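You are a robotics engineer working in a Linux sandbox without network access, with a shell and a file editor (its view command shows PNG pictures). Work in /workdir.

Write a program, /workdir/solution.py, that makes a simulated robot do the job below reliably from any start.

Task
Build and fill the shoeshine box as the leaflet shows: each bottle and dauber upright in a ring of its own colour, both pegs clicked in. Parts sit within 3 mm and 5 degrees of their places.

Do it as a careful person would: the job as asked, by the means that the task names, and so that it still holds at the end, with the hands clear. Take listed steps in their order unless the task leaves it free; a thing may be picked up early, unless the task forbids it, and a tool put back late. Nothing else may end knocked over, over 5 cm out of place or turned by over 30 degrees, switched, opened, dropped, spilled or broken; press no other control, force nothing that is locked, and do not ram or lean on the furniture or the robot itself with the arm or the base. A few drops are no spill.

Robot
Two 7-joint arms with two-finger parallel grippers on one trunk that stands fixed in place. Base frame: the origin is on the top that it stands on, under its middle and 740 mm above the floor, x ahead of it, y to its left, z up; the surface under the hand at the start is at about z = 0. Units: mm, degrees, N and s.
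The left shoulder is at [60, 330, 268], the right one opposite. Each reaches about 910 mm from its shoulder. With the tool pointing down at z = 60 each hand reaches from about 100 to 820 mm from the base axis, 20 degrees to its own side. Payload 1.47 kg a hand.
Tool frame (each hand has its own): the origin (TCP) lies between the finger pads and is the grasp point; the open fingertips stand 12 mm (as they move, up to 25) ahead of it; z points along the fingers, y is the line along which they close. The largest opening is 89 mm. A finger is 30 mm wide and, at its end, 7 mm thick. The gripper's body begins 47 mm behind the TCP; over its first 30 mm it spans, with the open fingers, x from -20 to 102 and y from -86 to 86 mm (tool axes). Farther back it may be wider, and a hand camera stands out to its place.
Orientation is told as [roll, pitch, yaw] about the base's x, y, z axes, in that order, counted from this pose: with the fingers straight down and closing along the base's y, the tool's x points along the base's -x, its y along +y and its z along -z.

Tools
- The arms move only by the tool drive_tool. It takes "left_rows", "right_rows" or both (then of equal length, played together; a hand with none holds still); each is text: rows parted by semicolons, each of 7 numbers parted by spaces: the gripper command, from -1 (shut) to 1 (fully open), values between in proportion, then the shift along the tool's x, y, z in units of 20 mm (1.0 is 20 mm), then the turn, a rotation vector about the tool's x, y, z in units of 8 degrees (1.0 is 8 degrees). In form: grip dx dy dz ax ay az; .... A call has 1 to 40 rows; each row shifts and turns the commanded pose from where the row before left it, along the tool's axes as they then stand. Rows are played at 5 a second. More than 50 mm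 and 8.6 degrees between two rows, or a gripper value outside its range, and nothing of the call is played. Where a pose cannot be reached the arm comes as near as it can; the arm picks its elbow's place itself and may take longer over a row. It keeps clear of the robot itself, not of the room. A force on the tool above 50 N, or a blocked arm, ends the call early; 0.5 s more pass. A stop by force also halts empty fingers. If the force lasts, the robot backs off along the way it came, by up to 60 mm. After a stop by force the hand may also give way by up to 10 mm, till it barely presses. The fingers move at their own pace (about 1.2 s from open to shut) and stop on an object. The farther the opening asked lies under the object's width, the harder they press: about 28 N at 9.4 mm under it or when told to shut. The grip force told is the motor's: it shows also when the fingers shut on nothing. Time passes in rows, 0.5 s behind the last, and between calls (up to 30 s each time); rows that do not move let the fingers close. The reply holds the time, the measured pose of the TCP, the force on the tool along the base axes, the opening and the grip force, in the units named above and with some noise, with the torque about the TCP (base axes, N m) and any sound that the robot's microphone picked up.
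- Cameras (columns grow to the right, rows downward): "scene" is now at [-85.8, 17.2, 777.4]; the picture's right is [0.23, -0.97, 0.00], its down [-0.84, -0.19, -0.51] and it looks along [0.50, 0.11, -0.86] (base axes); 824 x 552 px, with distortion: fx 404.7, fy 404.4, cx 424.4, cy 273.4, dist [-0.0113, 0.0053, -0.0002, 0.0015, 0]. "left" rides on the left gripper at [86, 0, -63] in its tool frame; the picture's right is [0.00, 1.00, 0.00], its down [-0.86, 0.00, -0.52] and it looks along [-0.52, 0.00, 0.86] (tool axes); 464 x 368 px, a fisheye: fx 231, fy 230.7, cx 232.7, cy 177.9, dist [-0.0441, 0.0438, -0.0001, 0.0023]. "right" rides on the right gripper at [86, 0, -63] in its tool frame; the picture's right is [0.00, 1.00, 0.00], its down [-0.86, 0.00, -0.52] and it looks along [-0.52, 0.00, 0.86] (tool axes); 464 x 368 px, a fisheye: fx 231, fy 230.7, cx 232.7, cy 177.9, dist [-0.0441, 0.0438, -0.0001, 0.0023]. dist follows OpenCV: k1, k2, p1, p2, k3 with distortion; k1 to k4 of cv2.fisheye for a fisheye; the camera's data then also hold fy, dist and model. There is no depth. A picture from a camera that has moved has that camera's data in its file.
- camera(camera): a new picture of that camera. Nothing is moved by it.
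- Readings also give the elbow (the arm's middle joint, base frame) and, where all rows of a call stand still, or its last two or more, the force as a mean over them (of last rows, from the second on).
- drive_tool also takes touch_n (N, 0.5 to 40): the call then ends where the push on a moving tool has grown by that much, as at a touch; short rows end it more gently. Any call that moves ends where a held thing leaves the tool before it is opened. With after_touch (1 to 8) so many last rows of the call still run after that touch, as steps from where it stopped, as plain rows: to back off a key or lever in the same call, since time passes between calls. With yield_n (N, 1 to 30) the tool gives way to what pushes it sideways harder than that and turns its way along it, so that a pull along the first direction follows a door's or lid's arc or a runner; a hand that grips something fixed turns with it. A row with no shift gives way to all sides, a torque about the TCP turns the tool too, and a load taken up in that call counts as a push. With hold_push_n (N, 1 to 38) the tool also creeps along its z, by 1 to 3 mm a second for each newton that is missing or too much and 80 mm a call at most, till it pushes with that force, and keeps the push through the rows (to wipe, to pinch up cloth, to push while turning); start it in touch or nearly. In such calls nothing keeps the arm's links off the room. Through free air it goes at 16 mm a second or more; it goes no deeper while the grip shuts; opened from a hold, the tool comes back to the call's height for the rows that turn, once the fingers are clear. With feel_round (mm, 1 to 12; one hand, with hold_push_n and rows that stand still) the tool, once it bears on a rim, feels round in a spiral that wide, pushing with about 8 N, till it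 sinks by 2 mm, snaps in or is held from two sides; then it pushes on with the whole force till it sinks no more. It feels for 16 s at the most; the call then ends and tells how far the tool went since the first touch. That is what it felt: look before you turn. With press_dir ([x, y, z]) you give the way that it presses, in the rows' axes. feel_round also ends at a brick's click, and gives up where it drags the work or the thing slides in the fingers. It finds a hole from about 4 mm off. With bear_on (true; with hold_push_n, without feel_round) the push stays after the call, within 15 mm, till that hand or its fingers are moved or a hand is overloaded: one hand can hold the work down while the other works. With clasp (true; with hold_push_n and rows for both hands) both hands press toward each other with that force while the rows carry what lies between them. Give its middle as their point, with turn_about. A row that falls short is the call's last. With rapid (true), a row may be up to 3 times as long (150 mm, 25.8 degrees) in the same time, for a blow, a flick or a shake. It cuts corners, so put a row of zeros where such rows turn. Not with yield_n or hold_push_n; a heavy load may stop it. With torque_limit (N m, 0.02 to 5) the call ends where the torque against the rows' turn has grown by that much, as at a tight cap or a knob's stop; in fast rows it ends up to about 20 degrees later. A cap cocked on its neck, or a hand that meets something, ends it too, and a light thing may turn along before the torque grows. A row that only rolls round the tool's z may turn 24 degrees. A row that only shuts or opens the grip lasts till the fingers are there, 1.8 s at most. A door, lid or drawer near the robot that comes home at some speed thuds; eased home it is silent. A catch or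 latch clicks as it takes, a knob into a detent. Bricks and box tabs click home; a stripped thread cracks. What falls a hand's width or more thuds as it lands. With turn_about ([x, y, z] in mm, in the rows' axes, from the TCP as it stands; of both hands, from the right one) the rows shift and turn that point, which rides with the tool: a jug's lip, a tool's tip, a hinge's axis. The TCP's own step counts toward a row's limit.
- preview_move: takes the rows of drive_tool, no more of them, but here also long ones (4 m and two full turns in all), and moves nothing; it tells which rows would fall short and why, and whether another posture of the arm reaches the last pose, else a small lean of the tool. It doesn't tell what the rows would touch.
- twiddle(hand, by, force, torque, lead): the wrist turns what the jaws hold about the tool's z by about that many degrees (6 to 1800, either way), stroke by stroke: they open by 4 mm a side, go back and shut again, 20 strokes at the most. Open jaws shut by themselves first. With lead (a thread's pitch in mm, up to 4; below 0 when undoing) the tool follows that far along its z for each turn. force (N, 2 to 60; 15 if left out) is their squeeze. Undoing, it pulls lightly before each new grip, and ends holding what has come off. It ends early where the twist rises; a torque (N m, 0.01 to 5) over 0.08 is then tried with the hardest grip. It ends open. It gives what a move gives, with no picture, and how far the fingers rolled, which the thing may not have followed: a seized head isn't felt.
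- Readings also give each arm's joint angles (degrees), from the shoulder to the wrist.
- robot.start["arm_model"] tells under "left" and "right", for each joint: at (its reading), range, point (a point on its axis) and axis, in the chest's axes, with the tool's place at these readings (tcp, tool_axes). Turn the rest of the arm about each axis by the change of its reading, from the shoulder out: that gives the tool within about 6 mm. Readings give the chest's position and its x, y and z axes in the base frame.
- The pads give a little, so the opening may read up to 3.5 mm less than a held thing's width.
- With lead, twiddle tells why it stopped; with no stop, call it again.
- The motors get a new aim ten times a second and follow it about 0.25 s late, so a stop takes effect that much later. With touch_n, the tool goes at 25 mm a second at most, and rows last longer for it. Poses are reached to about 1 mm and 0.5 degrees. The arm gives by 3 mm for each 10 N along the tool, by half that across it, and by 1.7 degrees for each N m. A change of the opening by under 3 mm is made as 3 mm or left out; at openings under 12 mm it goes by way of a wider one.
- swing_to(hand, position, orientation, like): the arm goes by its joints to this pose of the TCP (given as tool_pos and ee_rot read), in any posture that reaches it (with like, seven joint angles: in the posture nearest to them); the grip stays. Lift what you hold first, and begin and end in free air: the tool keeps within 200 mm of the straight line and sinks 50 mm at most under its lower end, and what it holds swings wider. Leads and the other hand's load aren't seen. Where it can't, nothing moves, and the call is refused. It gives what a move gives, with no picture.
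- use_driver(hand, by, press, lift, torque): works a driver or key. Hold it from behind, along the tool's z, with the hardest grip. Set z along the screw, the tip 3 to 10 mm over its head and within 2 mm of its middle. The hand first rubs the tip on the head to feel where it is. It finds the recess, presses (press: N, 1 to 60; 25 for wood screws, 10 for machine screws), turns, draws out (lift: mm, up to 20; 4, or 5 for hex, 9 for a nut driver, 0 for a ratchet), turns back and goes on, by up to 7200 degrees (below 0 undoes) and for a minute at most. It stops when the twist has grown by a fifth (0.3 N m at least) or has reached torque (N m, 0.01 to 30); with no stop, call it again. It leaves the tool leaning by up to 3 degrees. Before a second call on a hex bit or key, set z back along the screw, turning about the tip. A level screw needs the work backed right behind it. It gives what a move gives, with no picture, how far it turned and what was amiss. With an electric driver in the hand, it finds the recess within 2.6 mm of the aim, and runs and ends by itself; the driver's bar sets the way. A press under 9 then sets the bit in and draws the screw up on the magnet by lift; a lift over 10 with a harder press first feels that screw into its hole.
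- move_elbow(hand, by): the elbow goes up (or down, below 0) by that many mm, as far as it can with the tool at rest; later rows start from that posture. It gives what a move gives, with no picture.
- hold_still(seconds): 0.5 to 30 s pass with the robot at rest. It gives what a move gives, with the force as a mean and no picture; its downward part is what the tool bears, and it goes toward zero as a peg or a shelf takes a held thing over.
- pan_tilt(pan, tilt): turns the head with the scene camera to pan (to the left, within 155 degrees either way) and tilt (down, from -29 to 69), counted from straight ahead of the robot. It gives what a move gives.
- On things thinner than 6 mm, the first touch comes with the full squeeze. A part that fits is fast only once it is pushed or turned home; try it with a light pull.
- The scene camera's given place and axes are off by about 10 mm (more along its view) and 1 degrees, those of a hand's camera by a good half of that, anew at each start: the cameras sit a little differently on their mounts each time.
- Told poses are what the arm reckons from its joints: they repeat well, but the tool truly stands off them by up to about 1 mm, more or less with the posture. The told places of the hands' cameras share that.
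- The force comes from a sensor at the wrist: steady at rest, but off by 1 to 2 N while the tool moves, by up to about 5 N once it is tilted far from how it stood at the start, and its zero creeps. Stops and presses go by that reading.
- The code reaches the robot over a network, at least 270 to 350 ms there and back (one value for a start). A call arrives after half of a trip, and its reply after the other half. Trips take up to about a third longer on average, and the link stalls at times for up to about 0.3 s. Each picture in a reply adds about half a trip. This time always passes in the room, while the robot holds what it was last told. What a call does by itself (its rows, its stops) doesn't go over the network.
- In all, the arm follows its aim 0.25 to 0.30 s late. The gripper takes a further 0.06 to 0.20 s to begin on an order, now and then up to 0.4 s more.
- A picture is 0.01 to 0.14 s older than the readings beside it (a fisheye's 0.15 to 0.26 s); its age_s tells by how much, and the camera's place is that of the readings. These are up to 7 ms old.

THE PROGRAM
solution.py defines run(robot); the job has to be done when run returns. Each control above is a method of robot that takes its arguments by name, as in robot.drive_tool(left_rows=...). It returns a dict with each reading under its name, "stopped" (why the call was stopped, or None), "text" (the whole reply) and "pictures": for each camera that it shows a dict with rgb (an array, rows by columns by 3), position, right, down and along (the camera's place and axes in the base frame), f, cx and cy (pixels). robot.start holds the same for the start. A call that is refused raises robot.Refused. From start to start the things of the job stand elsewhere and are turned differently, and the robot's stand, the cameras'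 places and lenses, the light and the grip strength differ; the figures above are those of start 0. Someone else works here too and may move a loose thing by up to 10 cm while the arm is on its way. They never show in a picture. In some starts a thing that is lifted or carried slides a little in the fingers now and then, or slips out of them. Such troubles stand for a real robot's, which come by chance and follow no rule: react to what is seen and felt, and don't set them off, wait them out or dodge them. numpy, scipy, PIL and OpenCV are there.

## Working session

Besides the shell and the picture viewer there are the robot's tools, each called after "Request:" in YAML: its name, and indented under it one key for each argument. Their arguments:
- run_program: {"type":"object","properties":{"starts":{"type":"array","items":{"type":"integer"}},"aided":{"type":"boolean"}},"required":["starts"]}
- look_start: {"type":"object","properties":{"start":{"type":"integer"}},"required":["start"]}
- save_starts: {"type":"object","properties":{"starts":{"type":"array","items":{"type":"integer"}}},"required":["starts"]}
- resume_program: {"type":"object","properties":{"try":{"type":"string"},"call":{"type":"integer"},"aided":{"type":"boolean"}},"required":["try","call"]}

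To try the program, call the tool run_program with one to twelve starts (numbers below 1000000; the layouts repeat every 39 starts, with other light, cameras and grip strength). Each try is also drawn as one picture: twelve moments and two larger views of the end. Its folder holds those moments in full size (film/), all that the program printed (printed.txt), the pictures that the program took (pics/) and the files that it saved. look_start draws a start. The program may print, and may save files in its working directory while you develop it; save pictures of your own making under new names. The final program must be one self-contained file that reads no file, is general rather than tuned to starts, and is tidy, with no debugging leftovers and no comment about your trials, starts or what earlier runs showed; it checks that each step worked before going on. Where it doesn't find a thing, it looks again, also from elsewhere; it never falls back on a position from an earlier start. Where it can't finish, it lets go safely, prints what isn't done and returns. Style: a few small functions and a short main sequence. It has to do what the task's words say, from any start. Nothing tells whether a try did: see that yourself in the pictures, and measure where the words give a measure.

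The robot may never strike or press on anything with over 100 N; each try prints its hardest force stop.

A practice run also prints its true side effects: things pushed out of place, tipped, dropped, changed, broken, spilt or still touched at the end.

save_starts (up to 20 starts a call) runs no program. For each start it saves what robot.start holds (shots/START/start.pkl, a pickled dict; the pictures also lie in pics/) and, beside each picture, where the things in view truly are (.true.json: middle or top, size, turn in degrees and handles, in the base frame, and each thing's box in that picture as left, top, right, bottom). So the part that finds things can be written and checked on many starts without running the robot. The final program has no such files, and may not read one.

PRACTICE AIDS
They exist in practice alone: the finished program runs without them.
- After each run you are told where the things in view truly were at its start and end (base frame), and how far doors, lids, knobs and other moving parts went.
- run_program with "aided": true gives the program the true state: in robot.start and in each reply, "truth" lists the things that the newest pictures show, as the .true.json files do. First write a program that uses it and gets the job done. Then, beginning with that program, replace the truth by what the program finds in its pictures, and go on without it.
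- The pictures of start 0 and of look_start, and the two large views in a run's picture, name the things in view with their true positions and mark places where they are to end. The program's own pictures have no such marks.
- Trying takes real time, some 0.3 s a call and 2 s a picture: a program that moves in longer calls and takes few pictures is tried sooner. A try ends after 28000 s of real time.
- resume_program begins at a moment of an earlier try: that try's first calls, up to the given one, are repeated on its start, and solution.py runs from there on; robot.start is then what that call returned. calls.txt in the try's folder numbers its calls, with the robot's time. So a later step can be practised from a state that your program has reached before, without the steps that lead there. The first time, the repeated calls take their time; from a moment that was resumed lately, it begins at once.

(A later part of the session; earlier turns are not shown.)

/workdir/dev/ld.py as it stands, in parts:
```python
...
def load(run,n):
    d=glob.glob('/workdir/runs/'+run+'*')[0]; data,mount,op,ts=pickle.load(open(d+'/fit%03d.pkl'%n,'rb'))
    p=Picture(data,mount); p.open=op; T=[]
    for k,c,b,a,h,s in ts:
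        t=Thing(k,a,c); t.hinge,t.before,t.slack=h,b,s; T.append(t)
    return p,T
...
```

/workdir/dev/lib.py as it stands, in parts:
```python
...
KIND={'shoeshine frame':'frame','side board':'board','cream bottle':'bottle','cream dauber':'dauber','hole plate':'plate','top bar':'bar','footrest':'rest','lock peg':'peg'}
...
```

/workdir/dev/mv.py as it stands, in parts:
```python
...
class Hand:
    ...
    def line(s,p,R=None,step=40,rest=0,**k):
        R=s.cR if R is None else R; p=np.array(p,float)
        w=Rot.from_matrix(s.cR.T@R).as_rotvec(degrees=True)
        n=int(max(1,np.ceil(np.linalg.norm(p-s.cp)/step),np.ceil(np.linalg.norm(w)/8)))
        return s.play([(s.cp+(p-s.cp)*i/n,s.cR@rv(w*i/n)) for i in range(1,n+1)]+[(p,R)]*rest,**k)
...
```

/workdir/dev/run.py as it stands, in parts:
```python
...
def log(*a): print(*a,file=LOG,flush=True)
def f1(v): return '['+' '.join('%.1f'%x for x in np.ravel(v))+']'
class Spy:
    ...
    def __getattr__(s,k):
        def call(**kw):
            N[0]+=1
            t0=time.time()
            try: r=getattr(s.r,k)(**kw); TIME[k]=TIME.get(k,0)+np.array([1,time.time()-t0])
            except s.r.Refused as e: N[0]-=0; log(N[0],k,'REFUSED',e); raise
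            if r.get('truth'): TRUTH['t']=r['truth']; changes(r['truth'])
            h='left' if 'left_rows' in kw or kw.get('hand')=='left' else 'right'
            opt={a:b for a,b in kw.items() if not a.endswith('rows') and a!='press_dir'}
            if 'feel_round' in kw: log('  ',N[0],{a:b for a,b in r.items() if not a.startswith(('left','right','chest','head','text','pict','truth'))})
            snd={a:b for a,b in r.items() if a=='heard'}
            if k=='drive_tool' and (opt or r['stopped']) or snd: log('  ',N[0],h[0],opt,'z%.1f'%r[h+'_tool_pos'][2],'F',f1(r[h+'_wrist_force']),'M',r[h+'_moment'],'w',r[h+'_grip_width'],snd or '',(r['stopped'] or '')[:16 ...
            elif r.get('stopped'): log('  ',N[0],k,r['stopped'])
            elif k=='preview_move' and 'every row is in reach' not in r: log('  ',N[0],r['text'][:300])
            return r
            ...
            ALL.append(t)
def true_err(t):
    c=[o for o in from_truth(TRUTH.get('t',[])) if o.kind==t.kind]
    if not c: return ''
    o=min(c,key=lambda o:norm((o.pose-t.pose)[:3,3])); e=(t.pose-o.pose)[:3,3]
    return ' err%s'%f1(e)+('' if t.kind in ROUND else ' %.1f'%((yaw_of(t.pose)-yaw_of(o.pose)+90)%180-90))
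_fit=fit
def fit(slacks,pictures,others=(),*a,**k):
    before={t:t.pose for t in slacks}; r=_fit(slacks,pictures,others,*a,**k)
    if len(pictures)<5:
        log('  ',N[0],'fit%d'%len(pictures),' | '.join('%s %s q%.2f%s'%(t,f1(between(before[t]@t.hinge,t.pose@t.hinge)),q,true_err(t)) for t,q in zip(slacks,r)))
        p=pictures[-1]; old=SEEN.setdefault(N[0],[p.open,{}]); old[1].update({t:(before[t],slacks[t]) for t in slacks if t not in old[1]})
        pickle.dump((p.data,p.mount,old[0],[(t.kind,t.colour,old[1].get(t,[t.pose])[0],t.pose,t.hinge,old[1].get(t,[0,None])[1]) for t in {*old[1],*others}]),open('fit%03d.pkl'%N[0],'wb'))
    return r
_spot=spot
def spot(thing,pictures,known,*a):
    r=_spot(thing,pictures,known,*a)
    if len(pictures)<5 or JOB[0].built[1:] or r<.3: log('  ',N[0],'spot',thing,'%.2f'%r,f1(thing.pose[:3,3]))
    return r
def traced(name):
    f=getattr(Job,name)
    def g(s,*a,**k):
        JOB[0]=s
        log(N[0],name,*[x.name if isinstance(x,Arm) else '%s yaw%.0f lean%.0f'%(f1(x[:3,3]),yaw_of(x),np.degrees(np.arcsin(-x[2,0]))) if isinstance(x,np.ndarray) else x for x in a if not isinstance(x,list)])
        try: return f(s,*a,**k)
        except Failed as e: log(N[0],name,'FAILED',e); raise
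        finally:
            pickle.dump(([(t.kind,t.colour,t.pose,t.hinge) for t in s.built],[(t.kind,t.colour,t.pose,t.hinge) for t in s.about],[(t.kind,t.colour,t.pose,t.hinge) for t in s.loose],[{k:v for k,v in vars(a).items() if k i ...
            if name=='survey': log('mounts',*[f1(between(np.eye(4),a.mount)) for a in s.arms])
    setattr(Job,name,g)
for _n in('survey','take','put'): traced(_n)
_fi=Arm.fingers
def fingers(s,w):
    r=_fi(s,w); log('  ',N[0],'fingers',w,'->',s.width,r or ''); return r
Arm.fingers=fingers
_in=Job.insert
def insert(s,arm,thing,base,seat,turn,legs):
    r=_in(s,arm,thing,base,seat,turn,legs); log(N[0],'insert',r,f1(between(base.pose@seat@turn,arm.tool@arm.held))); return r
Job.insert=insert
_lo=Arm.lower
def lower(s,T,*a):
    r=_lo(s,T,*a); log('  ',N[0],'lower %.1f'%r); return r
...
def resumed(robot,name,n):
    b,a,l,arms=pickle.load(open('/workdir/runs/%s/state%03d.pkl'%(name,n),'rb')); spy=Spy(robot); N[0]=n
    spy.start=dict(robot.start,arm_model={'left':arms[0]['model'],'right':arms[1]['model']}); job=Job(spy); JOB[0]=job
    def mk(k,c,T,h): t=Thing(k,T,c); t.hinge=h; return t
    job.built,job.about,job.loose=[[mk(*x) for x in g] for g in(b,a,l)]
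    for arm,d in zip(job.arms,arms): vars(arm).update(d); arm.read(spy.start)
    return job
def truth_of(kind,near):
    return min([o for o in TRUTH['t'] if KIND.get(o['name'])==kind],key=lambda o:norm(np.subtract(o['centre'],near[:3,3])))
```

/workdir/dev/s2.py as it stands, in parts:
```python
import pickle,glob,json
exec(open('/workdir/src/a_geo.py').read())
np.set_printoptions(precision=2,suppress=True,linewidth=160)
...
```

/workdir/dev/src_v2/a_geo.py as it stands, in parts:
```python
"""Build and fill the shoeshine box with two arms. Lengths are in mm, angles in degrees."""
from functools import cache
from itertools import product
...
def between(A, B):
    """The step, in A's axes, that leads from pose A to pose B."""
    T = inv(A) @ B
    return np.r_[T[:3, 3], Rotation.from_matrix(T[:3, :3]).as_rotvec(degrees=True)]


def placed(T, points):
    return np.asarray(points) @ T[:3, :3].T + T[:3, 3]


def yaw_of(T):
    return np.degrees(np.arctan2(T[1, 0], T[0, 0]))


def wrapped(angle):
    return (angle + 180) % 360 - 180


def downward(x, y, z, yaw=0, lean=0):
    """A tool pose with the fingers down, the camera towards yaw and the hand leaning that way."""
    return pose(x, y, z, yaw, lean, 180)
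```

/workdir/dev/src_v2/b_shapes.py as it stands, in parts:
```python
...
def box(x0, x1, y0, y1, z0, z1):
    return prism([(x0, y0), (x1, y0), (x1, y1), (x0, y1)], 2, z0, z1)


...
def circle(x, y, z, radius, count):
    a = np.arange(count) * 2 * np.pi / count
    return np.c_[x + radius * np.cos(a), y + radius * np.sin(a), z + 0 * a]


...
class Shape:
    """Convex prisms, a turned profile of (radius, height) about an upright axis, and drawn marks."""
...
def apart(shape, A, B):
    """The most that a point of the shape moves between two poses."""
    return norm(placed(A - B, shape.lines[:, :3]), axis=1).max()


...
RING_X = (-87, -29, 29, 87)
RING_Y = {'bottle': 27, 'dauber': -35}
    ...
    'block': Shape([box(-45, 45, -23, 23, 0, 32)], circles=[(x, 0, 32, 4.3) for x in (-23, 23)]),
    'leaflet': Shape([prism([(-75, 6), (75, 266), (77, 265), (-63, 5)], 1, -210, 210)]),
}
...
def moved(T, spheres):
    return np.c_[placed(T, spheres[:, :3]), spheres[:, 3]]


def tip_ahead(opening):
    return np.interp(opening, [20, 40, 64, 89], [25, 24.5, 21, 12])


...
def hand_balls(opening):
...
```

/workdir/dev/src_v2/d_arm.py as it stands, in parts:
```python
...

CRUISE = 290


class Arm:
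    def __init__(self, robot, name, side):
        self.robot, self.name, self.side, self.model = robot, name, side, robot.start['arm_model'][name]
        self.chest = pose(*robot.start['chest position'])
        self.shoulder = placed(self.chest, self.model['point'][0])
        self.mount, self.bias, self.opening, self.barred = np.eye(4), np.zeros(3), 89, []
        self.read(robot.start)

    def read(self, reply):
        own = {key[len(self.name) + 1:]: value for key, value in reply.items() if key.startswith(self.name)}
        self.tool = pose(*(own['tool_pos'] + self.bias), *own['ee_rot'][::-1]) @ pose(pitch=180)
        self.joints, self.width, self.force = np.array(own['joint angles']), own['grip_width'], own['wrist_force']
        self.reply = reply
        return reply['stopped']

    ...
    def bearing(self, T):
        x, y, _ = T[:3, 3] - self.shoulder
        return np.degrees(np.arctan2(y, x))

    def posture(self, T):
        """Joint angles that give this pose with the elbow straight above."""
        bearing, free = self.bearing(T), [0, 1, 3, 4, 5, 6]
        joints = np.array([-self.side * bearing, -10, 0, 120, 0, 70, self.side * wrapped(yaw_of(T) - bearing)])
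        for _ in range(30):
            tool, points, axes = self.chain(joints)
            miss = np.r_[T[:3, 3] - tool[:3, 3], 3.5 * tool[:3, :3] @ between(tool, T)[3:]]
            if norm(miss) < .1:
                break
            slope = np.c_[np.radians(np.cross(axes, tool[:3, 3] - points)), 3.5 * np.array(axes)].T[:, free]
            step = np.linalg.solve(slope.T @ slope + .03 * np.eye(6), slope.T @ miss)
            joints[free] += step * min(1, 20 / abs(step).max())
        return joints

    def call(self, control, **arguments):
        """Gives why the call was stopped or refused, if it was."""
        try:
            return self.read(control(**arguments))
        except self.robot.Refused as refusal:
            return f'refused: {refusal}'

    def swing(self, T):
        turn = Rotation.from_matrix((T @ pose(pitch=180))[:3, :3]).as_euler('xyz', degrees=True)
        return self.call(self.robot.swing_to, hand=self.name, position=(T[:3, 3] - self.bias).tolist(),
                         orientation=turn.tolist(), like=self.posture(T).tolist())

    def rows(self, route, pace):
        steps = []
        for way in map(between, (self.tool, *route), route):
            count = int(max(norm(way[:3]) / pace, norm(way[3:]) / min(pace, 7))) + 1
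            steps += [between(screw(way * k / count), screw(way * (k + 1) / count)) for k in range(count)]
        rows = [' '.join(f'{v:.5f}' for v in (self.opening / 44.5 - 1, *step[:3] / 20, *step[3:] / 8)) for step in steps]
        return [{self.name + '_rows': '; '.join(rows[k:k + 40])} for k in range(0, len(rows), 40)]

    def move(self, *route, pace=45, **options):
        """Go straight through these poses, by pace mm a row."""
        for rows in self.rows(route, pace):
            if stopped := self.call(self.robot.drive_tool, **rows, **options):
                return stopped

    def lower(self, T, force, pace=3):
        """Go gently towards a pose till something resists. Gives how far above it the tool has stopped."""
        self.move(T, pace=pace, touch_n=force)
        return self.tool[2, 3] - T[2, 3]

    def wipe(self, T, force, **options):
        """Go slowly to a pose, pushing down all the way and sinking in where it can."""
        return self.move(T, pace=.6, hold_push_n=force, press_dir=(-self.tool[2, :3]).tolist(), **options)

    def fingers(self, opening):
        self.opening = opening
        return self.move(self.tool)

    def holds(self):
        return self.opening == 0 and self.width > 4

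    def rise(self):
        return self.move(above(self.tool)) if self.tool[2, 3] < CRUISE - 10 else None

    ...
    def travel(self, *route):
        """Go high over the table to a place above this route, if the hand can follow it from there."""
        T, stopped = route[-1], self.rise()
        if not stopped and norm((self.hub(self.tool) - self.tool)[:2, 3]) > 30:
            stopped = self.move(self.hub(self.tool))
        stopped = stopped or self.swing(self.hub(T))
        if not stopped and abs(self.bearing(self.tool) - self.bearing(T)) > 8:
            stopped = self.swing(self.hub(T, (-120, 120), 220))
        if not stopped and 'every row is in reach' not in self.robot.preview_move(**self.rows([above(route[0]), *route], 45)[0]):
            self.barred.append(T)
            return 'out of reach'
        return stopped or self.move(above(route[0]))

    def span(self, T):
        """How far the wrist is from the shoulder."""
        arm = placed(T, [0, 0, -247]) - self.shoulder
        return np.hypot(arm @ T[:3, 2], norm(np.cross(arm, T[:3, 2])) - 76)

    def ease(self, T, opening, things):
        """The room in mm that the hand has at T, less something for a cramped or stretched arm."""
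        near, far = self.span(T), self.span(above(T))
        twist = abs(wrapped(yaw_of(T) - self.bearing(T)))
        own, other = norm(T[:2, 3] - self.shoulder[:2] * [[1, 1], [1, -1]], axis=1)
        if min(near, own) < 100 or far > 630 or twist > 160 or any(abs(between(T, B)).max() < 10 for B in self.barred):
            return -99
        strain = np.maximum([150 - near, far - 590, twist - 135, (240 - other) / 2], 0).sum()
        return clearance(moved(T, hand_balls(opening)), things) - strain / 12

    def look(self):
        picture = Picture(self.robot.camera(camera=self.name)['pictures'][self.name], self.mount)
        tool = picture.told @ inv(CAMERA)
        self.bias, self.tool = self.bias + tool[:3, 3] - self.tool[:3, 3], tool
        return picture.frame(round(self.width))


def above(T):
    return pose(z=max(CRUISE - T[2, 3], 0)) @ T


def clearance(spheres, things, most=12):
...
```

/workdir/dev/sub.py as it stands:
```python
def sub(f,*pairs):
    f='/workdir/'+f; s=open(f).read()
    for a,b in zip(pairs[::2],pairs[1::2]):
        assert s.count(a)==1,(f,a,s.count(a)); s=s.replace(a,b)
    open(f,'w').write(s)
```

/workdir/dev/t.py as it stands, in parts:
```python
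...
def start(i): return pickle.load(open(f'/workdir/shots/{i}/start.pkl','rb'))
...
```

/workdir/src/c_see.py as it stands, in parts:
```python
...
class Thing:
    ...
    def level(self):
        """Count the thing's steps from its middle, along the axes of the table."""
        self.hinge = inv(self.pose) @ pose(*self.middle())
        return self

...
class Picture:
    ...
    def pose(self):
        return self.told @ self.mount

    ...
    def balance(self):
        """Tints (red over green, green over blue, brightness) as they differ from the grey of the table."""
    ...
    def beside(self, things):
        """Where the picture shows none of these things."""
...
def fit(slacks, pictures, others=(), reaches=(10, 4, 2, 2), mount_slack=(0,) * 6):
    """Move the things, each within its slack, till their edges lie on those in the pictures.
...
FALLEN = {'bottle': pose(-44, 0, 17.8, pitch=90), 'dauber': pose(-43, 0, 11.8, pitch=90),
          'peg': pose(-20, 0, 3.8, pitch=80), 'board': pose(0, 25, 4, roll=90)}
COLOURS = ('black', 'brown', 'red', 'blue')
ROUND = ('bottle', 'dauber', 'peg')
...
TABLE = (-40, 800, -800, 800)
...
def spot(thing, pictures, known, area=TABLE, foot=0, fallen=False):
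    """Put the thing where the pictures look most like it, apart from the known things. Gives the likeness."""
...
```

```bash
cd /workdir && cat > src/e_plan.py <<'E'


# ---------------------------------------------------------------- planning

PINCH = {  # where the fingers take each kind of standing thing, and its width there
    'board': ((0, 0, 36), 8), 'plate': ((0, -7, 17), 15.6), 'bottle': ((0, 0, 74), 29.7), 'dauber': ((0, 0, 70), 17.2),
    'bar': ((0, 0, 32.5), 13.6), 'peg': ((0, 0, 40.5), 17.8), 'rest': ((-20, 3.9, 12), 57),
}
WAISTS = {  # the same for fallen things (x is up, z runs along them), and how far the fingers reach below that place
    'bottle': [(pose(z=36), 35.6, 10), (pose(z=36), 35.6, 4)], 'dauber': [(pose(z=29), 23.6, 9)],
    'peg': [(pose(z=34), 17.8, 7), (pose(z=12), 7.7, 3.5)], 'board': [(pose(x, 0, 25, 90, 0, 90), 50, 2.5) for x in (80, -80)],
}
WIDE, NARROW = 16, 8
Grip = namedtuple('Grip', 'tool width cost', defaults=[0])  # the tool's pose in the thing's own axes
Plan = namedtuple('Plan', 'worth arm thing grip')


def turns(kind):
    """The turns after which a thing looks the same."""
    return [pose(yaw=a) for a in range(0, 360, 15 if kind in ROUND else 180 if kind in ('board', 'bar') else 360)]


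def top_grips(kind):
    (x, y, z), width = PINCH[kind]
    yaws = {'plate': range(0, 360, 15), 'rest': (0, 180)}.get(kind, [0])
    shifts = (0, 30, -30, 60, -60) if kind == 'board' else [0]
    for yaw, shift, lean in product(yaws, shifts, (0, 15, -15, 30, -30)):
        slant = np.sin(np.radians(lean))
        on_pad = pose((12 if kind in RING_Y else -16) * slant, 0, 10 - 6 * abs(slant) - tip_ahead(width))
        cost = abs(lean) / 10 + abs(shift) / 20 + (kind == 'plate') * abs(yaw % 180 - 90) / 30
        yield Grip(downward(x + shift, y, z, yaw, lean) @ on_pad, width, cost)


def side_grips(kind):
    for (waist, width, dip), lean, yaw in product(WAISTS.get(kind, []), (0, 30, -30, 45, -45), (0, 180)):
        tips = waist @ pose(-dip, pitch=90 - lean) @ downward(15 * np.sign(lean), 0, 0, yaw)
        yield Grip(tips @ pose(z=-tip_ahead(width)), width, abs(lean) / 15 - dip / 3)


def easiest(arm, kind, poses, grip, spare, things):
    """How easy this grip is at best, at which of these poses of the thing, and after which of its turns."""
    options = [(arm.ease(T @ turn @ grip.tool, round(grip.width + spare), things), T, turn)
               for T in poses for turn in turns(kind)]
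    return max(options, key=lambda o: o[0] - abs(arm.twist(o[1] @ o[2] @ grip.tool)) / 400, default=(-99, None, None))


def plan(arms, thing, grips, goals, things):
    """The best arm and grip to bring a thing to one of these poses."""
    others, best = [t for t in things if t is not thing], Plan(-99, None, thing, None)
    for grip, arm in product(sorted(grips, key=lambda g: g.cost), arms):
        if best.worth > 13 - grip.cost:
            break
        taking, T, turn = easiest(arm, thing.kind, [thing.pose], grip, WIDE, others)
        setting = easiest(arm, thing.kind, goals, grip, NARROW, others)[0] if taking > 0 else 0
        worth = min(taking, setting) + max(taking, setting) / 6 - grip.cost - norm(T[:2, 3] - arm.shoulder[:2]) / 1000
        if setting > 0 and worth > best.worth:
            best = Plan(worth, arm, thing, grip._replace(tool=turn @ grip.tool))
    return best


def free_spots(thing, others, rest, yaws):
    """The poses on the table between the arms that leave the most room around the thing."""
    outline = thing.shape.lines[::len(thing.shape.lines) // 30, :4] * [1, 1, 1, 0]
    spots = [pose(x, y, yaw=yaw) @ rest for x, y, yaw in product(range(170, 480, 30), range(-240, 241, 30), yaws)]
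    rooms = np.array([clearance(moved(T, outline), others, 80) for T in spots])
    order = np.argsort([abs(T[1, 3]) / 20 for T in spots] - rooms)
    return [spots[k] for k in order if rooms[k] > 5][:12]
E
cat > src/f_job.py <<'E'


# ---------------------------------------------------------------- the job

VIEWS = [(330, 560, 380, 40, -15), (470, 300, 400, 0, -20), (400, 0, 380, -10, -10), (200, 30, 380, -90, -10),
         (330, 130, 380, 90, -10), (150, 620, 360, 85, -10)]
PARK = (290, 710, 360, 60, 0)
SWEEPS = {'board': 7.5, 'plate': 5, 'bar': 4.5}
NUDGES = [(0, 0), (0, 0), *circle(0, 0, 0, 1.2, 6)[:, :2], *circle(0, 0, 0, 2.2, 10)[:, :2]]
DEPTH_SLACK = {'peg': 12}
ON_TABLE, IN_HAND = (3, 3, .7, 0, 0, 2), (1, 1, 1, 1, 2, 1)


def way_in(kind, side):
    """Steps (x, y, z, yaw, pitch, roll) from a seat: a place to look from, then the way to the seat's rim.

    Long things pass between the frame's ends at a slant, and land with one edge low.
    """
    steps = {'board': [(0, -32, 145, 18 * side), (0, -32, 57, 18 * side), (0, -5, 55, 0, 0, -7)],
             'plate': [(0, 0, 145, 0, 12 * side), (0, 0, 58, 0, 12 * side), (0, -2.5, 31, 0, 0, -2)],
             'bar': [(0, 60 * side, 30), (0, 0, 30), (0, -2, 18, 0, 0, -3)],
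             'rest': [(0, 65 * side, 24), (0, 0, 22)], 'peg': [(0, 0, 36), (0, 0, 32)]}
    return [pose(*step) for step in steps.get(kind, [(0, 0, 42), (0, 0, 38)])]


class Failed(Exception):
    pass


def check(trouble):
    if trouble:
        raise Failed(trouble)


class Job:
    def __init__(self, robot):
        self.arms = [Arm(robot, 'left', 1), Arm(robot, 'right', -1)]
        self.built, self.about = [Thing('frame', None)], [Thing('leaflet', None), Thing('block', None)]
        self.loose = ([Thing(kind, None) for kind in ('plate', 'rest', 'bar', 'board', 'board')]
                      + [Thing(kind, None, colour) for kind, colour in product(RING_Y, COLOURS)]
                      + [Thing('peg', None), Thing('peg', None)])
        self.last = None

    def known(self, but=None):
        return [t for t in self.built + self.about + self.loose if t is not but and t.pose is not None]

    def part(self, kind):
        return next(t for t in self.built + self.loose + self.about if t.kind == kind)

    def shift_box(self, motion):
        for part in self.built:
            part.pose = motion @ part.pose

    def seats(self, thing):
        """The part that takes this thing, and the free places for it in that part's axes."""
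        base = self.part('plate' if thing.kind in RING_Y else 'bar' if thing.kind in ('peg', 'rest') else 'frame')
        if base not in self.built:
            return base, []
        if thing.kind in RING_Y:
            return base, [pose(RING_X[COLOURS.index(thing.colour)], RING_Y[thing.kind], -25.5)]
        toe = 180 * (thing.kind == 'rest' and base.pose[:3, 0] @ self.part('plate').pose[:3, 0] < 0)
        places = {'board': [pose(0, 68, 12), pose(0, -68, 12, 180)], 'plate': [pose(0, 0, 37.5, yaw) for yaw in (0, 180)],
                  'bar': [pose(0, 0, 126.5)], 'peg': [pose(x, 0, -4) for x in (-134, 134)], 'rest': [pose(0, 0, 23.5, toe)]}
        return base, [T for T in places[thing.kind]
                      if all(norm((t.pose - base.pose @ T)[:3, 3]) > 20 for t in self.built if t.kind == thing.kind)]

    def goals(self, thing):
        base, places = self.seats(thing)
        return [base.pose @ T @ pose(z=8 * (thing.kind == 'peg')) for T in places]

    def standing_spots(self, thing):
        """Free places to stand the thing on, first those from which an arm can bring it to its seat."""
        def stranded(T):
            return not plan(self.arms, Thing(thing.kind, T), top_grips(thing.kind), self.goals(thing), others).arm

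        others = self.known(thing)
        return sorted(free_spots(thing, others, pose(), [0] if thing.kind in ROUND else range(0, 360, 45)), key=stranded)[:5]

    def lying_spots(self, thing):
        return free_spots(thing, self.known(thing), FALLEN[thing.kind], range(90, 271, 45))[:6] if thing.kind in FALLEN else []

    # ------------------------------------------------------------ looking

    def park(self, but=None):
        for arm in self.arms:
            if arm is not but and norm(between(arm.tool, arm.own(*PARK))) > 20:
                check(arm.travel(arm.own(*PARK)))

    def look_around(self):
        self.park()
        pictures = []
        for arm in self.arms:
            for view in VIEWS:
                check(arm.swing(arm.own(*view)))
                pictures.append(arm.look().balance())
            check(arm.swing(arm.own(*PARK)))
        return pictures

    def look_closer(self, thing):
        (x, y, z), pictures = thing.middle(), []
        arm = self.arms[int(y < 0)]
        self.park(but=arm)
        for twist in 80, 0, -80:
            views = [downward(x, y, z, arm.bearing(thing.pose) + twist, lean) @ pose(30, 0, -back)
                     for back, lean in product((120, 200), (0, -20, 20))]
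            T = next((T for T in views if T[2, 3] > 115 and arm.ease(T, 89, self.known()) > 5), None)
            if T is not None and not (arm.travel(T) or arm.move(T, pace=25)):
                pictures.append(arm.look().balance())
        return pictures

    def survey(self):
        """Find everything as it stands at the start, and how the hands' cameras sit on their mounts."""
        pictures = self.look_around()
        marks = [self.part(kind) for kind in ('frame', 'plate', 'rest')]
        for thing in marks:
            spot(thing, pictures, self.known())
        for arm in self.arms:
            own = [p for p in pictures if p.mount is arm.mount]
            fit(dict.fromkeys(marks, (10, 10, 0, 0, 0, 5)), own, (), (14, 6, 4, 3, 2), (5, 5, 6, 1, 1, 1))
            for picture in own:
                picture.frame(89).balance()
        leaflet = self.part('leaflet')
        spot(leaflet, pictures, self.known(), (400, 900, -800, 800))
        fit({leaflet: (10, 10, 10, 2, 2, 5)}, pictures, self.known(), (14, 6, 3))
        for thing in self.loose[2:5] + [self.part('block')] + self.loose[5:]:
            find(thing, pictures, self.known(thing))
        self.about += [Thing('rack', t.pose) for t in self.loose if t.kind == 'board']

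    def review(self):
        """Look at everything again, and search for what is no longer where it was."""
        pictures, frame = self.look_around(), Thing('frame', self.part('frame').pose)
        if fit({frame: ON_TABLE}, pictures, self.known(self.part('frame')), (8, 4, 3, 2))[0] < .45:
            find(frame, pictures, [t for t in self.known() if t not in self.built])
            frame.pose = frame.pose @ pose(yaw=180 * (frame.pose[:3, 0] @ self.part('frame').pose[:3, 0] < 0))
        self.shift_box(frame.pose @ inv(self.part('frame').pose))
        for thing in self.loose:
            before = thing.pose
            find(thing, pictures, self.known(thing))
            if thing is self.last or before is None or before[2, 2] < .9 or norm((thing.pose - before)[:3, 3]) > 6:
                thing.pose = None
        for thing in [t for t in self.loose if t.pose is None]:
            search(thing, pictures, self.known(), self.goals(thing))
            x, y, _ = thing.middle()
            area = np.repeat([x, y], 2) + (thing.shape.radius + 80) * np.array([-1, 1, -1, 1])
            if search(thing, self.look_closer(thing) or pictures, self.known(thing), [thing.pose], area) < .4:
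                thing.pose = None

    def measure(self, arm, thing, picture):
        """Find how the thing lies in the hand, also where it has swung or slid between the fingers."""
        check(not arm.holds() and 'it has slipped out')
        expected = arm.tool @ arm.held
        best = .4, expected
        for slide, tilt in product((0, 8), (0, 8, -8, 16, -16, 24, -24)):
            thing.pose = expected @ thing.hinge @ pose(z=slide, pitch=tilt) @ inv(thing.hinge)
            share = fit({thing: IN_HAND}, [picture], self.known(), (10, 6, 4, 3, 2))[0]
            best = max(best, (share - .15 * bool(slide or tilt), thing.pose), key=lambda b: b[0])
            if best[0] > (.55 if thing.kind in ROUND else .7):
                break
        thing.pose, arm.held = best[1], inv(arm.tool) @ best[1]

    def watch(self, arm, thing, base, pictures):
        """Measure the held thing and, also in the earlier pictures, the part that takes it."""
        picture, seen = arm.look(), Thing(base.kind, base.pose)
        self.measure(arm, thing, picture)
        picture.open = picture.beside([thing])
        pictures.append(picture)
        others = [t for t in self.known(thing) if t is not base]
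        share = fit({seen: ON_TABLE}, pictures, others, (13, 6, 3, 2) if arm.tool[2, 3] > CRUISE - 10 else (6, 3, 2))[0]
        check(len(pictures) == 2 and share < .35 and 'the box is not seen')
        self.shift_box(seen.pose @ inv(base.pose))

    # ------------------------------------------------------------ taking and setting down

    def take(self, arm, thing, grip):
        T, self.last = thing.pose @ grip.tool, thing
        arm.opening, arm.pinch = grip.width + WIDE, grip.width
        check(arm.travel(T) or arm.move(pose(z=max(40, 125 - T[2, 3])) @ T))
        seen = fit({thing.level(): ON_TABLE}, [arm.look()], self.known(), (16, 6, 3, 2))[0] > .45
        if not seen or arm.lower(thing.pose @ grip.tool, 5, 5) > 4:
            arm.barred.append(T)
            raise Failed('the hand does not get down to it' if seen else 'it is not where it was')
        arm.fingers(0)
        if not -5 < arm.width - grip.width < 3:
            arm.fingers(grip.width + WIDE)
            raise Failed('the fingers missed it')
        arm.held = inv(arm.tool) @ thing.pose
        thing.hinge = inv(arm.held) @ pose(z=15)

    def set_down(self, arm, thing):
        """Stand the held thing on a free place of the table, or else lay it there."""
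        for spots in self.standing_spots, self.lying_spots:
            ease, goal, turn = easiest(arm, thing.kind, spots(thing), arm.grip(), NARROW, self.known(thing))
            if ease > 0:
                break
        check(ease <= 0 and 'there is no room to set it down')
        check(arm.travel(goal @ turn @ inv(arm.held)))
        self.measure(arm, thing, arm.look())
        T = goal @ turn @ inv(arm.held)
        check(arm.move(pose(z=30) @ T, pace=30))
        check(arm.lower(pose(z=-1) @ T, 3, 2) > 10 and 'something is in the way')
        arm.fingers(arm.pinch + WIDE)
        thing.pose = goal @ turn
        check(arm.rise())

    def hand_over(self, giver, board):
        """Turn a board that lay flat on its edge, in the air, for the other hand to take. Gives that arm."""
        def outward(reach, z, bearing, twist, tilt):
            radial = pose(*giver.shoulder[:2], z, giver.side * bearing)
            return radial @ pose(reach, pitch=tilt) @ downward(0, 0, 0, twist)

        def room(way):
            T = outward(520, 180, *way, -90)
            return clearance(moved(T, hand_balls(66)), self.known(board), 20) - (T @ giver.held)[0, 3] / 50

        way = max(product((-25, -35, -45, -55), (90, -90)), key=room)
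        ready, T = outward(300, CRUISE + 15, *way, 0), outward(520, 180, *way, -90)
        check(giver.travel(ready) or giver.move(above(T), T))
        self.measure(giver, board, giver.look())
        if board.pose[2, 2] < 0:
            board.pose = board.pose @ pose(z=board.shape.height, roll=180)
        taker, things = self.arms[giver.side > 0], self.known() + [Thing('hand', giver.tool)]
        try:
            best = plan([taker], board, top_grips('board'), self.goals(board) + self.standing_spots(board), things)
            check(not best.arm and 'the other hand does not reach it')
            self.take(*best[1:])
            giver.fingers(giver.pinch + WIDE)
        finally:
            giver.move(T @ pose(z=-60), ready)
        self.park(but=taker)
        return taker

    # ------------------------------------------------------------ putting in

    def approach(self, arm, thing):
        """Carry the held thing to above its easiest seat. Gives that seat, the thing's turn there and the way in."""
        def route(way):
            return [goal @ step @ turn @ inv(arm.held) for step in (*way, pose())]

        base, _ = self.seats(thing)
        ease, goal, turn = easiest(arm, thing.kind, self.goals(thing), arm.grip(), NARROW, self.known(thing))
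        check(ease < -10 and OUT_OF_REACH)
        way = max([way_in(thing.kind, side) for side in (1, -1)],
                  key=lambda way: sum(arm.ease(T, 20, self.about) for T in route(way)))
        trouble = arm.travel(*route(way))
        if trouble == OUT_OF_REACH:
            return self.approach(arm, thing)
        check(trouble)
        return base, inv(base.pose) @ goal @ pose(z=-8 * (thing.kind == 'peg')), turn, way

    def sweep(self, arm, thing, seat):
        """Land with the low edge in the opening and wipe it to the far side, which brings the light box into line."""
        arm.lower(pose(z=-12) @ arm.tool, 3, 2)
        arm.wipe(pose(*seat[:3, 1] * SWEEPS[thing.kind]) @ arm.tool, 4)
        x, y, z = (inv(seat) @ arm.tool @ arm.held)[:3, 3]
        self.shift_box(seat @ pose(x, y - .7) @ inv(seat))
        return z

    def sink(self, arm, thing, home):
        """Lower the held thing till the tool is at home, feeling for the opening. Gives whether it got there."""
        for k, (x, y) in enumerate(NUDGES if thing.kind in ('bottle', 'dauber', 'bar', 'rest') else NUDGES[:2]):
            if k and thing.kind == 'peg':
                arm.wipe(arm.tool, 9, feel_round=3)
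                home[:2, 3] = arm.tool[:2, 3]
            aim = pose(x, y, -2) @ home
            lifted = pose(z=arm.tool[2, 3] - aim[2, 3] + 2.5 * (k > 1)) @ aim
            arm.move(lifted, aim, pace=3, touch_n=6 if k == 1 else 4)
            if arm.tool[2, 3] - home[2, 3] < DEPTH_SLACK.get(thing.kind, 3):
                return True

    def insert(self, arm, thing, base, seat, turn, way):
        """One attempt, from high above, to bring the held thing into its seat. Gives whether it is seen there."""
        def over(step):
            return base.pose @ seat @ step @ turn @ inv(arm.held)

        pictures = []
        for steps, options in (way[:1], {}), (way[1:], dict(pace=5, touch_n=5)):
            self.watch(arm, thing, base, pictures)
            arm.move(*map(over, steps), **options)
            if norm((arm.tool - over(steps[-1]))[:3, 3]) > 6:
                return False
        if thing.kind in SWEEPS:
            depth = self.sweep(arm, thing, base.pose @ seat)
            arm.move(over(pose(z=depth)), pace=2)
        if self.sink(arm, thing, over(pose())):
            self.watch(arm, thing, base, [])
            return apart(thing.shape, base.pose @ seat @ turn, thing.pose) < DEPTH_SLACK.get(thing.kind, 3) + 4

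    def put(self, arm, thing):
        for _ in range(4):
            base, seat, turn, way = self.approach(arm, thing)
            if self.insert(arm, thing, base, seat, turn, way):
                return self.release(arm, thing, base.pose @ seat @ turn)
            check(arm.move(pose(z=25) @ arm.tool, pace=8) or not arm.holds() and 'it has slipped out')
        raise Failed('it does not go in')

    def release(self, arm, thing, T):
        arm.fingers(arm.pinch + NARROW)
        if thing.kind == 'peg':
            self.click(arm, thing, T)
        self.done(thing, T)
        check(arm.rise())

    def click(self, arm, peg, home):
        """Press a peg home with the shut fingertips."""
        tip = [np.clip(-150 * arm.tool[2, 0], -13, 13), 0, tip_ahead(0)]
        on_head = pose(*placed(peg.pose, [0, 0, peg.shape.height]) - placed(arm.tool, tip)) @ arm.tool
        pressed = pose(z=home[2, 3] - peg.pose[2, 3]) @ on_head
        check(arm.move(pose(z=20) @ arm.tool) or arm.fingers(0) or arm.move(pose(z=4) @ on_head))
        for force in 32, 40, 40:
            if arm.lower(pose(z=-30) @ pressed, force, 2.5) < 33 or arm.reply.get('heard') == 'snap':
                return
        raise Failed('it does not click in')

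    def done(self, thing, T):
        thing.pose = T
        self.loose.remove(thing)
        self.built.append(thing)

    # ------------------------------------------------------------ the steps

    def advance(self, things):
        """Bring one of these things to its seat, or else to where it is easier to take."""
        for thing in things:
            for T in [goal @ turn for goal in self.goals(thing) for turn in turns(thing.kind)]:
                if thing.kind != 'peg' and apart(thing.shape, T, thing.pose) < 5:
                    return self.done(thing, T)
        for kinds, goals in ([top_grips], self.goals), ([top_grips, side_grips], self.standing_spots), ([side_grips], self.lying_spots):
            best = max((plan(self.arms, t, [g for grips in kinds for g in grips(t.kind)], goals(t), self.known()) for t in things),
                       key=lambda p: p.worth)
            if best.arm:
                break
        _, arm, thing, grip = best
        check(not arm and 'no grip reaches it')
        self.park(but=arm)
        self.take(arm, thing, grip)
        if thing.kind == 'board' and goals == self.lying_spots:
            self.put(self.hand_over(arm, thing), thing)
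        elif goals == self.goals:
            self.put(arm, thing)
        else:
            self.set_down(arm, thing)

    def free_hands(self):
        for arm in self.arms:
            check(arm.rise())
            if arm.holds():
                self.set_down(arm, self.last)
            arm.fingers(89)

    def build(self, kind):
        """Put in all things of a kind, looking again after each trouble. Gives whether they are all in."""
        trouble = None
        for _ in range(20):
            todo = [t for t in self.loose if t.kind == kind]
            if not todo:
                return True
            try:
                if trouble:
                    self.free_hands()
                    if trouble != OUT_OF_REACH:
                        self.review()
                found = [t for t in todo if t.pose is not None]
                check(not found and 'it is not found')
                self.advance(found)
                trouble = None
            except Failed as failure:
                trouble = str(failure)
                print(f'{kind}: {trouble}')

    def finish(self):
        """Let go, take the hands away and tell what is left."""
        try:
            self.free_hands()
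            self.park()
        except Failed as failure:
            print(f'the hands are not parked: {failure}')
        print('not done: ' + ', '.join(map(str, self.loose)) if self.loose else 'the box is built and filled')


def run(robot):
    job = Job(robot)
    job.survey()
    for kind in 'board', 'plate', 'bottle', 'dauber', 'bar', 'peg', 'rest':
        if not job.build(kind):
            break
    job.finish()
E
cat >> src/c_see.py <<'E'


def find(thing, pictures, known):
    """Find a thing that stands on the table, or a board in its rack."""
    spot(thing, pictures, known, foot=6 * (thing.kind == 'board'))
    fit({thing.level(): (10, 10, 0, 0, 0, 0 if thing.kind in ROUND else 5)}, pictures, known, (5, 3, 2))


def search(thing, pictures, known, hunches, area=TABLE):
    """Find a thing that may stand, lie or lean on something. Gives the share of its edges that are seen."""
    guesses, middle = [(.3, T) for T in hunches], pose(z=thing.shape.height / 2)
    for foot, fallen in product((0, 12, 46), {False, thing.kind in FALLEN}):
        masked = [t for t in known if not foot or t.kind not in ('frame', 'plate', 'rack')]
        guesses.append((spot(thing, pictures, masked, area, foot, fallen), thing.pose))
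    results = []
    for (likeness, T), (pitch, roll) in product(guesses, [(0, 0), (0, 180), (0, 25), (0, -25), (20, 0), (-20, 0)]):
        thing.pose = T @ middle @ pose(pitch=pitch, roll=roll) @ inv(middle)
        share = fit({thing.level(): (10, 10, 10, 15, 15, 10)}, pictures, known, (10, 6, 4, 3, 2))[0]
        results.append((share + likeness / 3 - .03 * bool(pitch or roll), share, thing.pose))
    _, share, T = max(results, key=lambda r: r[0])
    thing.pose = T @ pose(yaw=np.degrees(np.arctan2(T[2, 1], T[2, 0])) * (thing.kind in ROUND))
    if thing.kind == 'board' and T[2, 2] < 0:
        thing.pose = T @ middle @ pose(roll=180) @ inv(middle)
    return share
E
python3 - <<'E'
exec(open('/workdir/dev/sub.py').read())
sub('src/a_geo.py',"from functools","from collections import namedtuple\nfrom functools")
sub('src/b_shapes.py',"    'leaflet': Shape","    'hand': Shape([box(-60, 105, -66, 66, -260, -47), box(-15, 15, -50, 50, -47, 25)]),\n    'leaflet': Shape")
sub('src/d_arm.py',"CRUISE = 290\n","CRUISE = 290\nOUT_OF_REACH = 'out of reach'\n",
"        self.mount, self.bias, self.opening, self.barred = np.eye(4), np.zeros(3), 89, []\n",
"        self.mount, self.bias, self.opening, self.barred = np.eye(4), np.zeros(3), 89, []\n        self.held = self.pinch = None\n",
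"""    def posture(self, T):""","""    def twist(self, T):
        return wrapped(yaw_of(T) - self.bearing(T))

    def posture(self, T):""",
"""        bearing, free = self.bearing(T), [0, 1, 3, 4, 5, 6]
        joints = np.array([-self.side * bearing, -10, 0, 120, 0, 70, self.side * wrapped(yaw_of(T) - bearing)])""",
"""        joints = np.array([-self.side * self.bearing(T), -10, 0, 120, 0, 70, self.side * self.twist(T)])
        free = [0, 1, 3, 4, 5, 6]""",
"""    def rise(self):""","""    def grip(self):
        return Grip(inv(self.held), self.pinch)

    def rise(self):""",
"""        if not stopped and 'every row is in reach' not in self.robot.preview_move(**self.rows([above(route[0]), *route], 45)[0]):
            self.barred.append(T)
            return 'out of reach'
        return stopped or self.move(above(route[0]))
""","""        if stopped == OUT_OF_REACH or not stopped and not self.reaches(above(route[0]), *route):
            self.barred.append(T)
            return OUT_OF_REACH
        return stopped or self.move(above(route[0]))

    def reaches(self, *route):
        return 'every row is in reach' in self.robot.preview_move(**self.rows(route, 45)[0])
""",
"""        except self.robot.Refused as refusal:
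            return f'refused: {refusal}'""","""        except self.robot.Refused:
            return OUT_OF_REACH""",
"""        near, far = self.span(T), self.span(above(T))
        twist = abs(wrapped(yaw_of(T) - self.bearing(T)))
""","""        spheres = moved(T, hand_balls(opening))
        lowest = (spheres[:, 2] - spheres[:, 3]).min()
        if lowest < -1 or T[2, 2] > -.4:
            return -99
        near, far, twist = self.span(T), self.span(above(T)), abs(self.twist(T))
""",
"return clearance(moved(T, hand_balls(opening)), things) - strain / 12","return min(clearance(spheres, things), 4 * (lowest + 1)) - strain / 12")
E
cat > dev/f4.py <<'E'
exec(open('/workdir/dev/lib.py').read())
class Fake: pass
r=Fake(); r.start=pickle.load(open(f'/workdir/shots/3/start.pkl','rb')); arms=[Arm(r,'left',1),Arm(r,'right',-1)]
for kind in sys.argv[1:]:
  print(kind)
  for x,y in (320,0),(200,150),(450,100),(600,-500),(300,-600),(100,-120),(230,-330),(80,-560),(620,200):
    s=''; t0=time.time()
    for yaw in range(0,360,45):
        t=Thing(kind,pose(x,y,yaw=yaw)@FALLEN[kind]); G=[pose(300,0),pose(330,100),pose(330,-100)]
        p=plan(arms,t,side_grips(kind),G,[]) if kind!='board' else plan(arms,t,side_grips(kind),[g@FALLEN[kind] for g in G],[])
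        if p.arm: T=t.pose@p.grip.tool; s+=' %s%3.0f/%3.0f/%4.0f'%(p.arm.name[0],p.worth,np.degrees(np.arcsin(-T[2,0])),p.arm.twist(T))
        else: s+=' '+'-'*13
    print('%4d %4d'%(x,y),s,'%.1f'%((time.time()-t0)/8))
E
python3 dev/f4.py dauber peg board
```

```text
dauber
 320    0  l 15/ 30/  53 l 15/ 30/  99 r 15/ 30/  40 r 15/ 30/  85 l 15/ 30/-130 l 15/ 30/ -85 l 15/ 30/ -39 l 15/ 30/   7 0.0
 200  150  l 15/ 30/  55 l 15/ 30/ 101 r 13/ 30/  17 r 15/ 30/  63 r 14/ 30/ 108 l 15/ 30/ -87 l 15/ 30/ -40 l 15/ 30/   8 0.0
 450  100  l 15/ 30/  32 l 15/ 30/  77 l 15/ 30/ 122 r 14/ 30/  89 r 14/ 30/ 133 l 15/ 30/-106 l 15/ 30/ -61 l 15/ 30/ -15 0.0
 600 -500  ------------- r 13/ 30/  64 r 14/ 30/ 109 r 13/-45/ -27 r 13/-45/  17 r 14/ 30/-119 r 14/ 30/ -74 ------------- 0.0
 300 -600  r 15/ 30/  50 r 15/ 30/  96 r 14/ 30/ 140 r 14/-45/   3 r 15/ 30/-133 r 15/ 30/ -89 r 15/ 30/ -43 r 15/ 30/   4 0.0
 100 -120  r 15/ 30/ -83 r 15/ 30/ -37 r 11/ 30/  12 ------------- r 14/ 30/ 105 l 14/ 30/ -52 l 14/ 30/  -5 l 14/ 30/  41 0.1
 230 -330  r 15/ 30/   0 r 15/ 30/  49 r 13/ 30/  95 l  3/ 30/-150 ------------- ------------- r 13/ 30/ -95 r 15/ 30/ -49 0.0
  80 -560  r 15/ 30/  89 r 11/ 30/ 133 ------------- ------------- r 15/ 30/ -99 r 15/ 30/ -53 r 15/ 30/  -5 r 15/ 30/  42 0.0
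 620  200  ------------- l 12/ 30/  59 l 14/ 30/ 104 l 13/ 30/ 149 l 13/-45/  13 l 14/ 30/-123 l 14/ 30/ -78 ------------- 0.0
peg
 320    0  l 14/ 20/  51 l 14/ 20/  96 l 13/ 20/ 141 r 14/ 20/  82 l 14/ 20/-127 l 14/ 20/ -82 l 14/ 20/ -37 l 14/ 20/   7 0.1
 200  150  l 14/ 20/  50 l 14/ 20/  95 r 13/ 20/  16 r 13/ 20/  60 r 13/ 20/ 105 l 14/ 20/ -81 l 14/ 20/ -36 l 14/ 20/   7 0.1
 450  100  l 14/ 20/  30 l 14/ 20/  74 l 14/ 20/ 120 r 14/ 20/  86 r 14/ 20/ 132 l 14/ 20/-103 l 14/ 20/ -58 l 14/ 20/ -14 0.1
 600 -500  ------------- r 13/ 20/  62 r 14/ 20/ 107 r 13/-35/ -28 r 13/-35/  18 r 14/ 20/-117 r 14/ 20/ -72 ------------- 0.1
 300 -600  r 14/ 20/  47 r 14/ 20/  92 r 14/ 20/ 137 r 13/-35/   4 r 14/ 20/-131 r 14/ 20/ -85 r 14/ 20/ -41 r 14/ 20/   3 0.0
 100 -120  r 14/ 20/ -77 r 14/ 20/ -33 r 10/ 20/  10 ------------- r 13/ 20/  98 l 12/ 20/ -49 l 11/ 20/  -5 l 13/ 20/  39 0.1
 230 -330  r 14/ 20/   0 r 14/ 20/  43 r 13/-35/ -96 l  5/ 20/-149 ------------- ------------- r 13/-35/  96 r 14/ 20/ -43 0.1
  80 -560  r 14/ 20/  83 r 11/ 20/ 128 ------------- ------------- r 14/ 20/ -93 r 14/ 20/ -48 r 14/ 20/  -5 r 14/ 20/  39 0.1
 620  200  ------------- l 12/ 20/  57 l 14/ 20/ 102 l 13/ 20/ 148 l 13/-35/  13 l 14/ 20/-121 l 14/ 20/ -76 ------------- 0.1
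board
 320    0  l 14/ -0/-136 l 14/ -0/ -94 l 14/ -0/ -46 l 14/ -0/   8 l 14/ -0/  61 l 14/ -0/ 107 r 14/ -0/  46 r 14/ -0/  94 0.0
 200  150  l 14/ -0/-141 l 15/ -0/-103 l 15/ -0/ -28 l 15/ -0/   5 l 15/ -0/  39 l 15/ -0/ 116 r 14/ -0/  19 r 14/ -0/  70 0.0
 450  100  l 14/  0/  26 l 14/ -0/-114 l 14/ -0/ -69 l 14/ -0/ -18 l 14/ -0/  37 l 14/ -0/  86 l 14/ -0/ 128 r 14/ -0/  95 0.0
 600 -500  r 14/  0/  20 r 14/ -0/-124 r 14/ -0/ -81 r 14/ -0/ -32 r 14/ -0/  20 r 14/ -0/  70 r 14/ -0/ 115 r 14/  0/ -32 0.0
 300 -600  r 14/ -0/-140 r 14/ -0/ -99 r 14/ -0/ -52 r 14/ -0/   4 r 14/ -0/  59 r 14/ -0/ 106 r 14/  0/ -34 r 14/  0/   3 0.0
 100 -120  l 14/ -0/-105 l 14/ -0/ -59 r 13/ 30/  17 l 12/ -0/  34 l 14/ -0/  75 l 14/ -0/ 121 r 13/ 30/  17 l 12/  0/  34 0.0
 230 -330  r 15/  0/   0 r 15/  0/  31 r 13/-30/-115 r 15/ -0/ -31 r 15/ -0/   0 r 15/ -0/  31 r 13/-30/ 115 r 15/  0/ -31 0.0
  80 -560  r 15/ -0/-113 r 15/ -0/ -38 r 15/ -0/  -4 r 15/ -0/  30 r 15/ -0/ 105 r 14/ -0/ 142 r 15/  0/  -4 r 15/  0/  30 0.0
 620  200  l 14/  0/  15 l 14/ -0/-115 l 14/ -0/ -85 l 14/ -0/ -37 l 14/ -0/  15 l 14/ -0/  65 l 14/ -0/ 111 l 14/  0/ -37 0.0
```

```bash
cd /workdir && python3 - <<'E'
s=open('dev/run.py').read()
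a=s.index("def true_err"); b=s.index("_fi=Arm.fingers")
s=s[:a]+'''def true_err(t):
    c=[o for o in TRUTH.get('t',[]) if KIND.get(o['name'])==t.kind]
    if not c: return ''
    o=min(c,key=lambda o:norm(o['centre']-t.middle())); e=t.middle()-o['centre']
    return ' err%s'%f1(e)+(' tilt%.0f/%.0f'%(np.degrees(np.arccos(np.clip(t.pose[2,2],-1,1))),o['tilt']) if t.kind in ROUND or o['tilt']>3 else ' %.1f'%((yaw_of(t.pose)-o['yaw']+90)%180-90))
QUIET=[0]
_fit=fit
def fit(slacks,pictures,others=(),*a,**k):
    before={t:t.pose for t in slacks}; r=_fit(slacks,pictures,others,*a,**k)
    if len(pictures)<5 and not QUIET[0]:
        log('  ',N[0],'fit%d'%len(pictures),' | '.join('%s %s q%.2f%s'%(t,f1(between(before[t]@t.hinge,t.pose@t.hinge)),q,true_err(t)) for t,q in zip(slacks,r)))
        p=pictures[-1]; old=SEEN.setdefault(N[0],[p.open,{}]); old[1].update({t:(before[t],slacks[t]) for t in slacks if t not in old[1]})
        pickle.dump((p.data,p.mount,old[0],[(t.kind,t.colour,old[1].get(t,[t.pose])[0],t.pose,t.hinge,old[1].get(t,[0,None])[1]) for t in {*old[1],*others}]),open('fit%03d.pkl'%N[0],'wb'))
    return r
_search=search
def search(thing,pictures,known,hunches,*a):
    QUIET[0]=1; t0=time.time(); r=_search(thing,pictures,known,hunches,*a); QUIET[0]=0
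    log(N[0],'search%d'%len(pictures),thing,'q%.2f'%r,f1(thing.middle()),true_err(thing),'%.0fs'%(time.time()-t0))
    pickle.dump(([(p.data,p.mount) for p in pictures],(thing.kind,thing.colour,thing.pose),[(t.kind,t.colour,t.pose) for t in known],hunches,a,TRUTH.get('t')),open('search%03d_%s.pkl'%(N[0],str(thing).replace(' ','')),'wb'))
    return r
def dump(s): pickle.dump(([(t.kind,t.colour,t.pose,t.hinge) for t in s.built],[(t.kind,t.colour,t.pose,t.hinge) for t in s.about],[(t.kind,t.colour,t.pose,t.hinge) for t in s.loose],[{k:v for k,v in vars(a).items() if k in('mount','bias','opening','model','held','pinch')} for a in s.arms],s.loose.index(s.last) if s.last in s.loose else None),open('state%03d.pkl'%N[0],'wb'))
def traced(name):
    f=getattr(Job,name)
    def g(s,*a,**k):
        JOB[0]=s
        def show(x):
            if isinstance(x,Grip):
                T=a[1].pose@x.tool; return '%s twist%.0f lean%.0f w%.0f'%(f1(T[:3,3]),a[0].twist(T),np.degrees(np.arcsin(-T[2,0])),x.width)
            return x.name if isinstance(x,Arm) else x
        log(N[0],name,*[show(x) for x in a if not isinstance(x,list)])
        try: return f(s,*a,**k)
        except Failed as e: log(N[0],name,'FAILED',e); raise
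        finally:
            dump(s)
            if name=='survey': log('mounts',*[f1(between(np.eye(4),a.mount)) for a in s.arms])
    setattr(Job,name,g)
for _n in('survey','take','put','set_down','hand_over','review'): traced(_n)
DROPS=[]
_put=Job.put
def put(s,arm,thing):
    if thing.kind in DROPS:
        DROPS.remove(thing.kind); check(arm.rise())
        if thing.kind=='board':
            G=s.lying_spots(thing)[0]; T=downward(*G[:2,3],150,yaw_of(G)+180*(abs(wrapped(yaw_of(G)-arm.bearing(G)))>90))@pose(roll=25); check(arm.travel(T) or arm.move(T))
        else: arm.move(pose(z=-140)@arm.tool@pose(roll=25))
        arm.fingers(89); arm.robot.hold_still(seconds=1.5); arm.fingers(0); log(N[0],'DROPPED',thing); raise Failed('dropped on purpose')
    return _put(s,arm,thing)
Job.put=put
'''+s[b:]
s=s.replace("b,a,l,arms=pickle.load(open('/workdir/runs/%s/state%03d.pkl'%(name,n),'rb'));","b,a,l,arms,*last=pickle.load(open('/workdir/runs/%s/state%03d.pkl'%(name,n),'rb'));")
s=s.replace("    return job\n","    if last and last[0] is not None: job.last=job.loose[last[0]]\n    return job\n")
s=s.replace("except s.r.Refused as e: N[0]-=0; log","except s.r.Refused as e: log")
open('dev/run.py','w').write(s)
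E
cat > solution.py <<'E'
exec(open('/workdir/dev/run.py').read())
DROPS[:]=['board','bottle','dauber','peg']
E
cat > dev/s.sh <<'E'
#!/bin/bash
# s.sh RUN : compact summary per try
for d in /workdir/runs/$1*; do echo "== $(basename $d) $(tail -1 $d/log.txt | cut -c1-20)"; awk '/^[0-9]+ (take|set_down|hand_over|review)/&&!/FAILED/{ if($2=="take") printf "%s%s:%s%s",sep,$1,substr($3,1,1),($5~/^\[/?substr($4,1,3):substr($4,1,3)"-"substr($5,1,1)); else printf " %s:%s",$1,toupper($2); sep=" "} /^[0-9]+ insert/{if($3!="True")printf "!"} /FAILED|REFUSED|heard.: .[^s]|left the|leaves|DROPPED|^[0-9]+ search|force on the tool (is|rose|went)/{printf "\n   %s\n",substr($0,1,170)} END{print ""}' $d/log.txt | grep -v '^ *$'; done
E
python3 -c "exec(open('solution.py').read())" && rm -f log.txt
```

```text
(no output)
```

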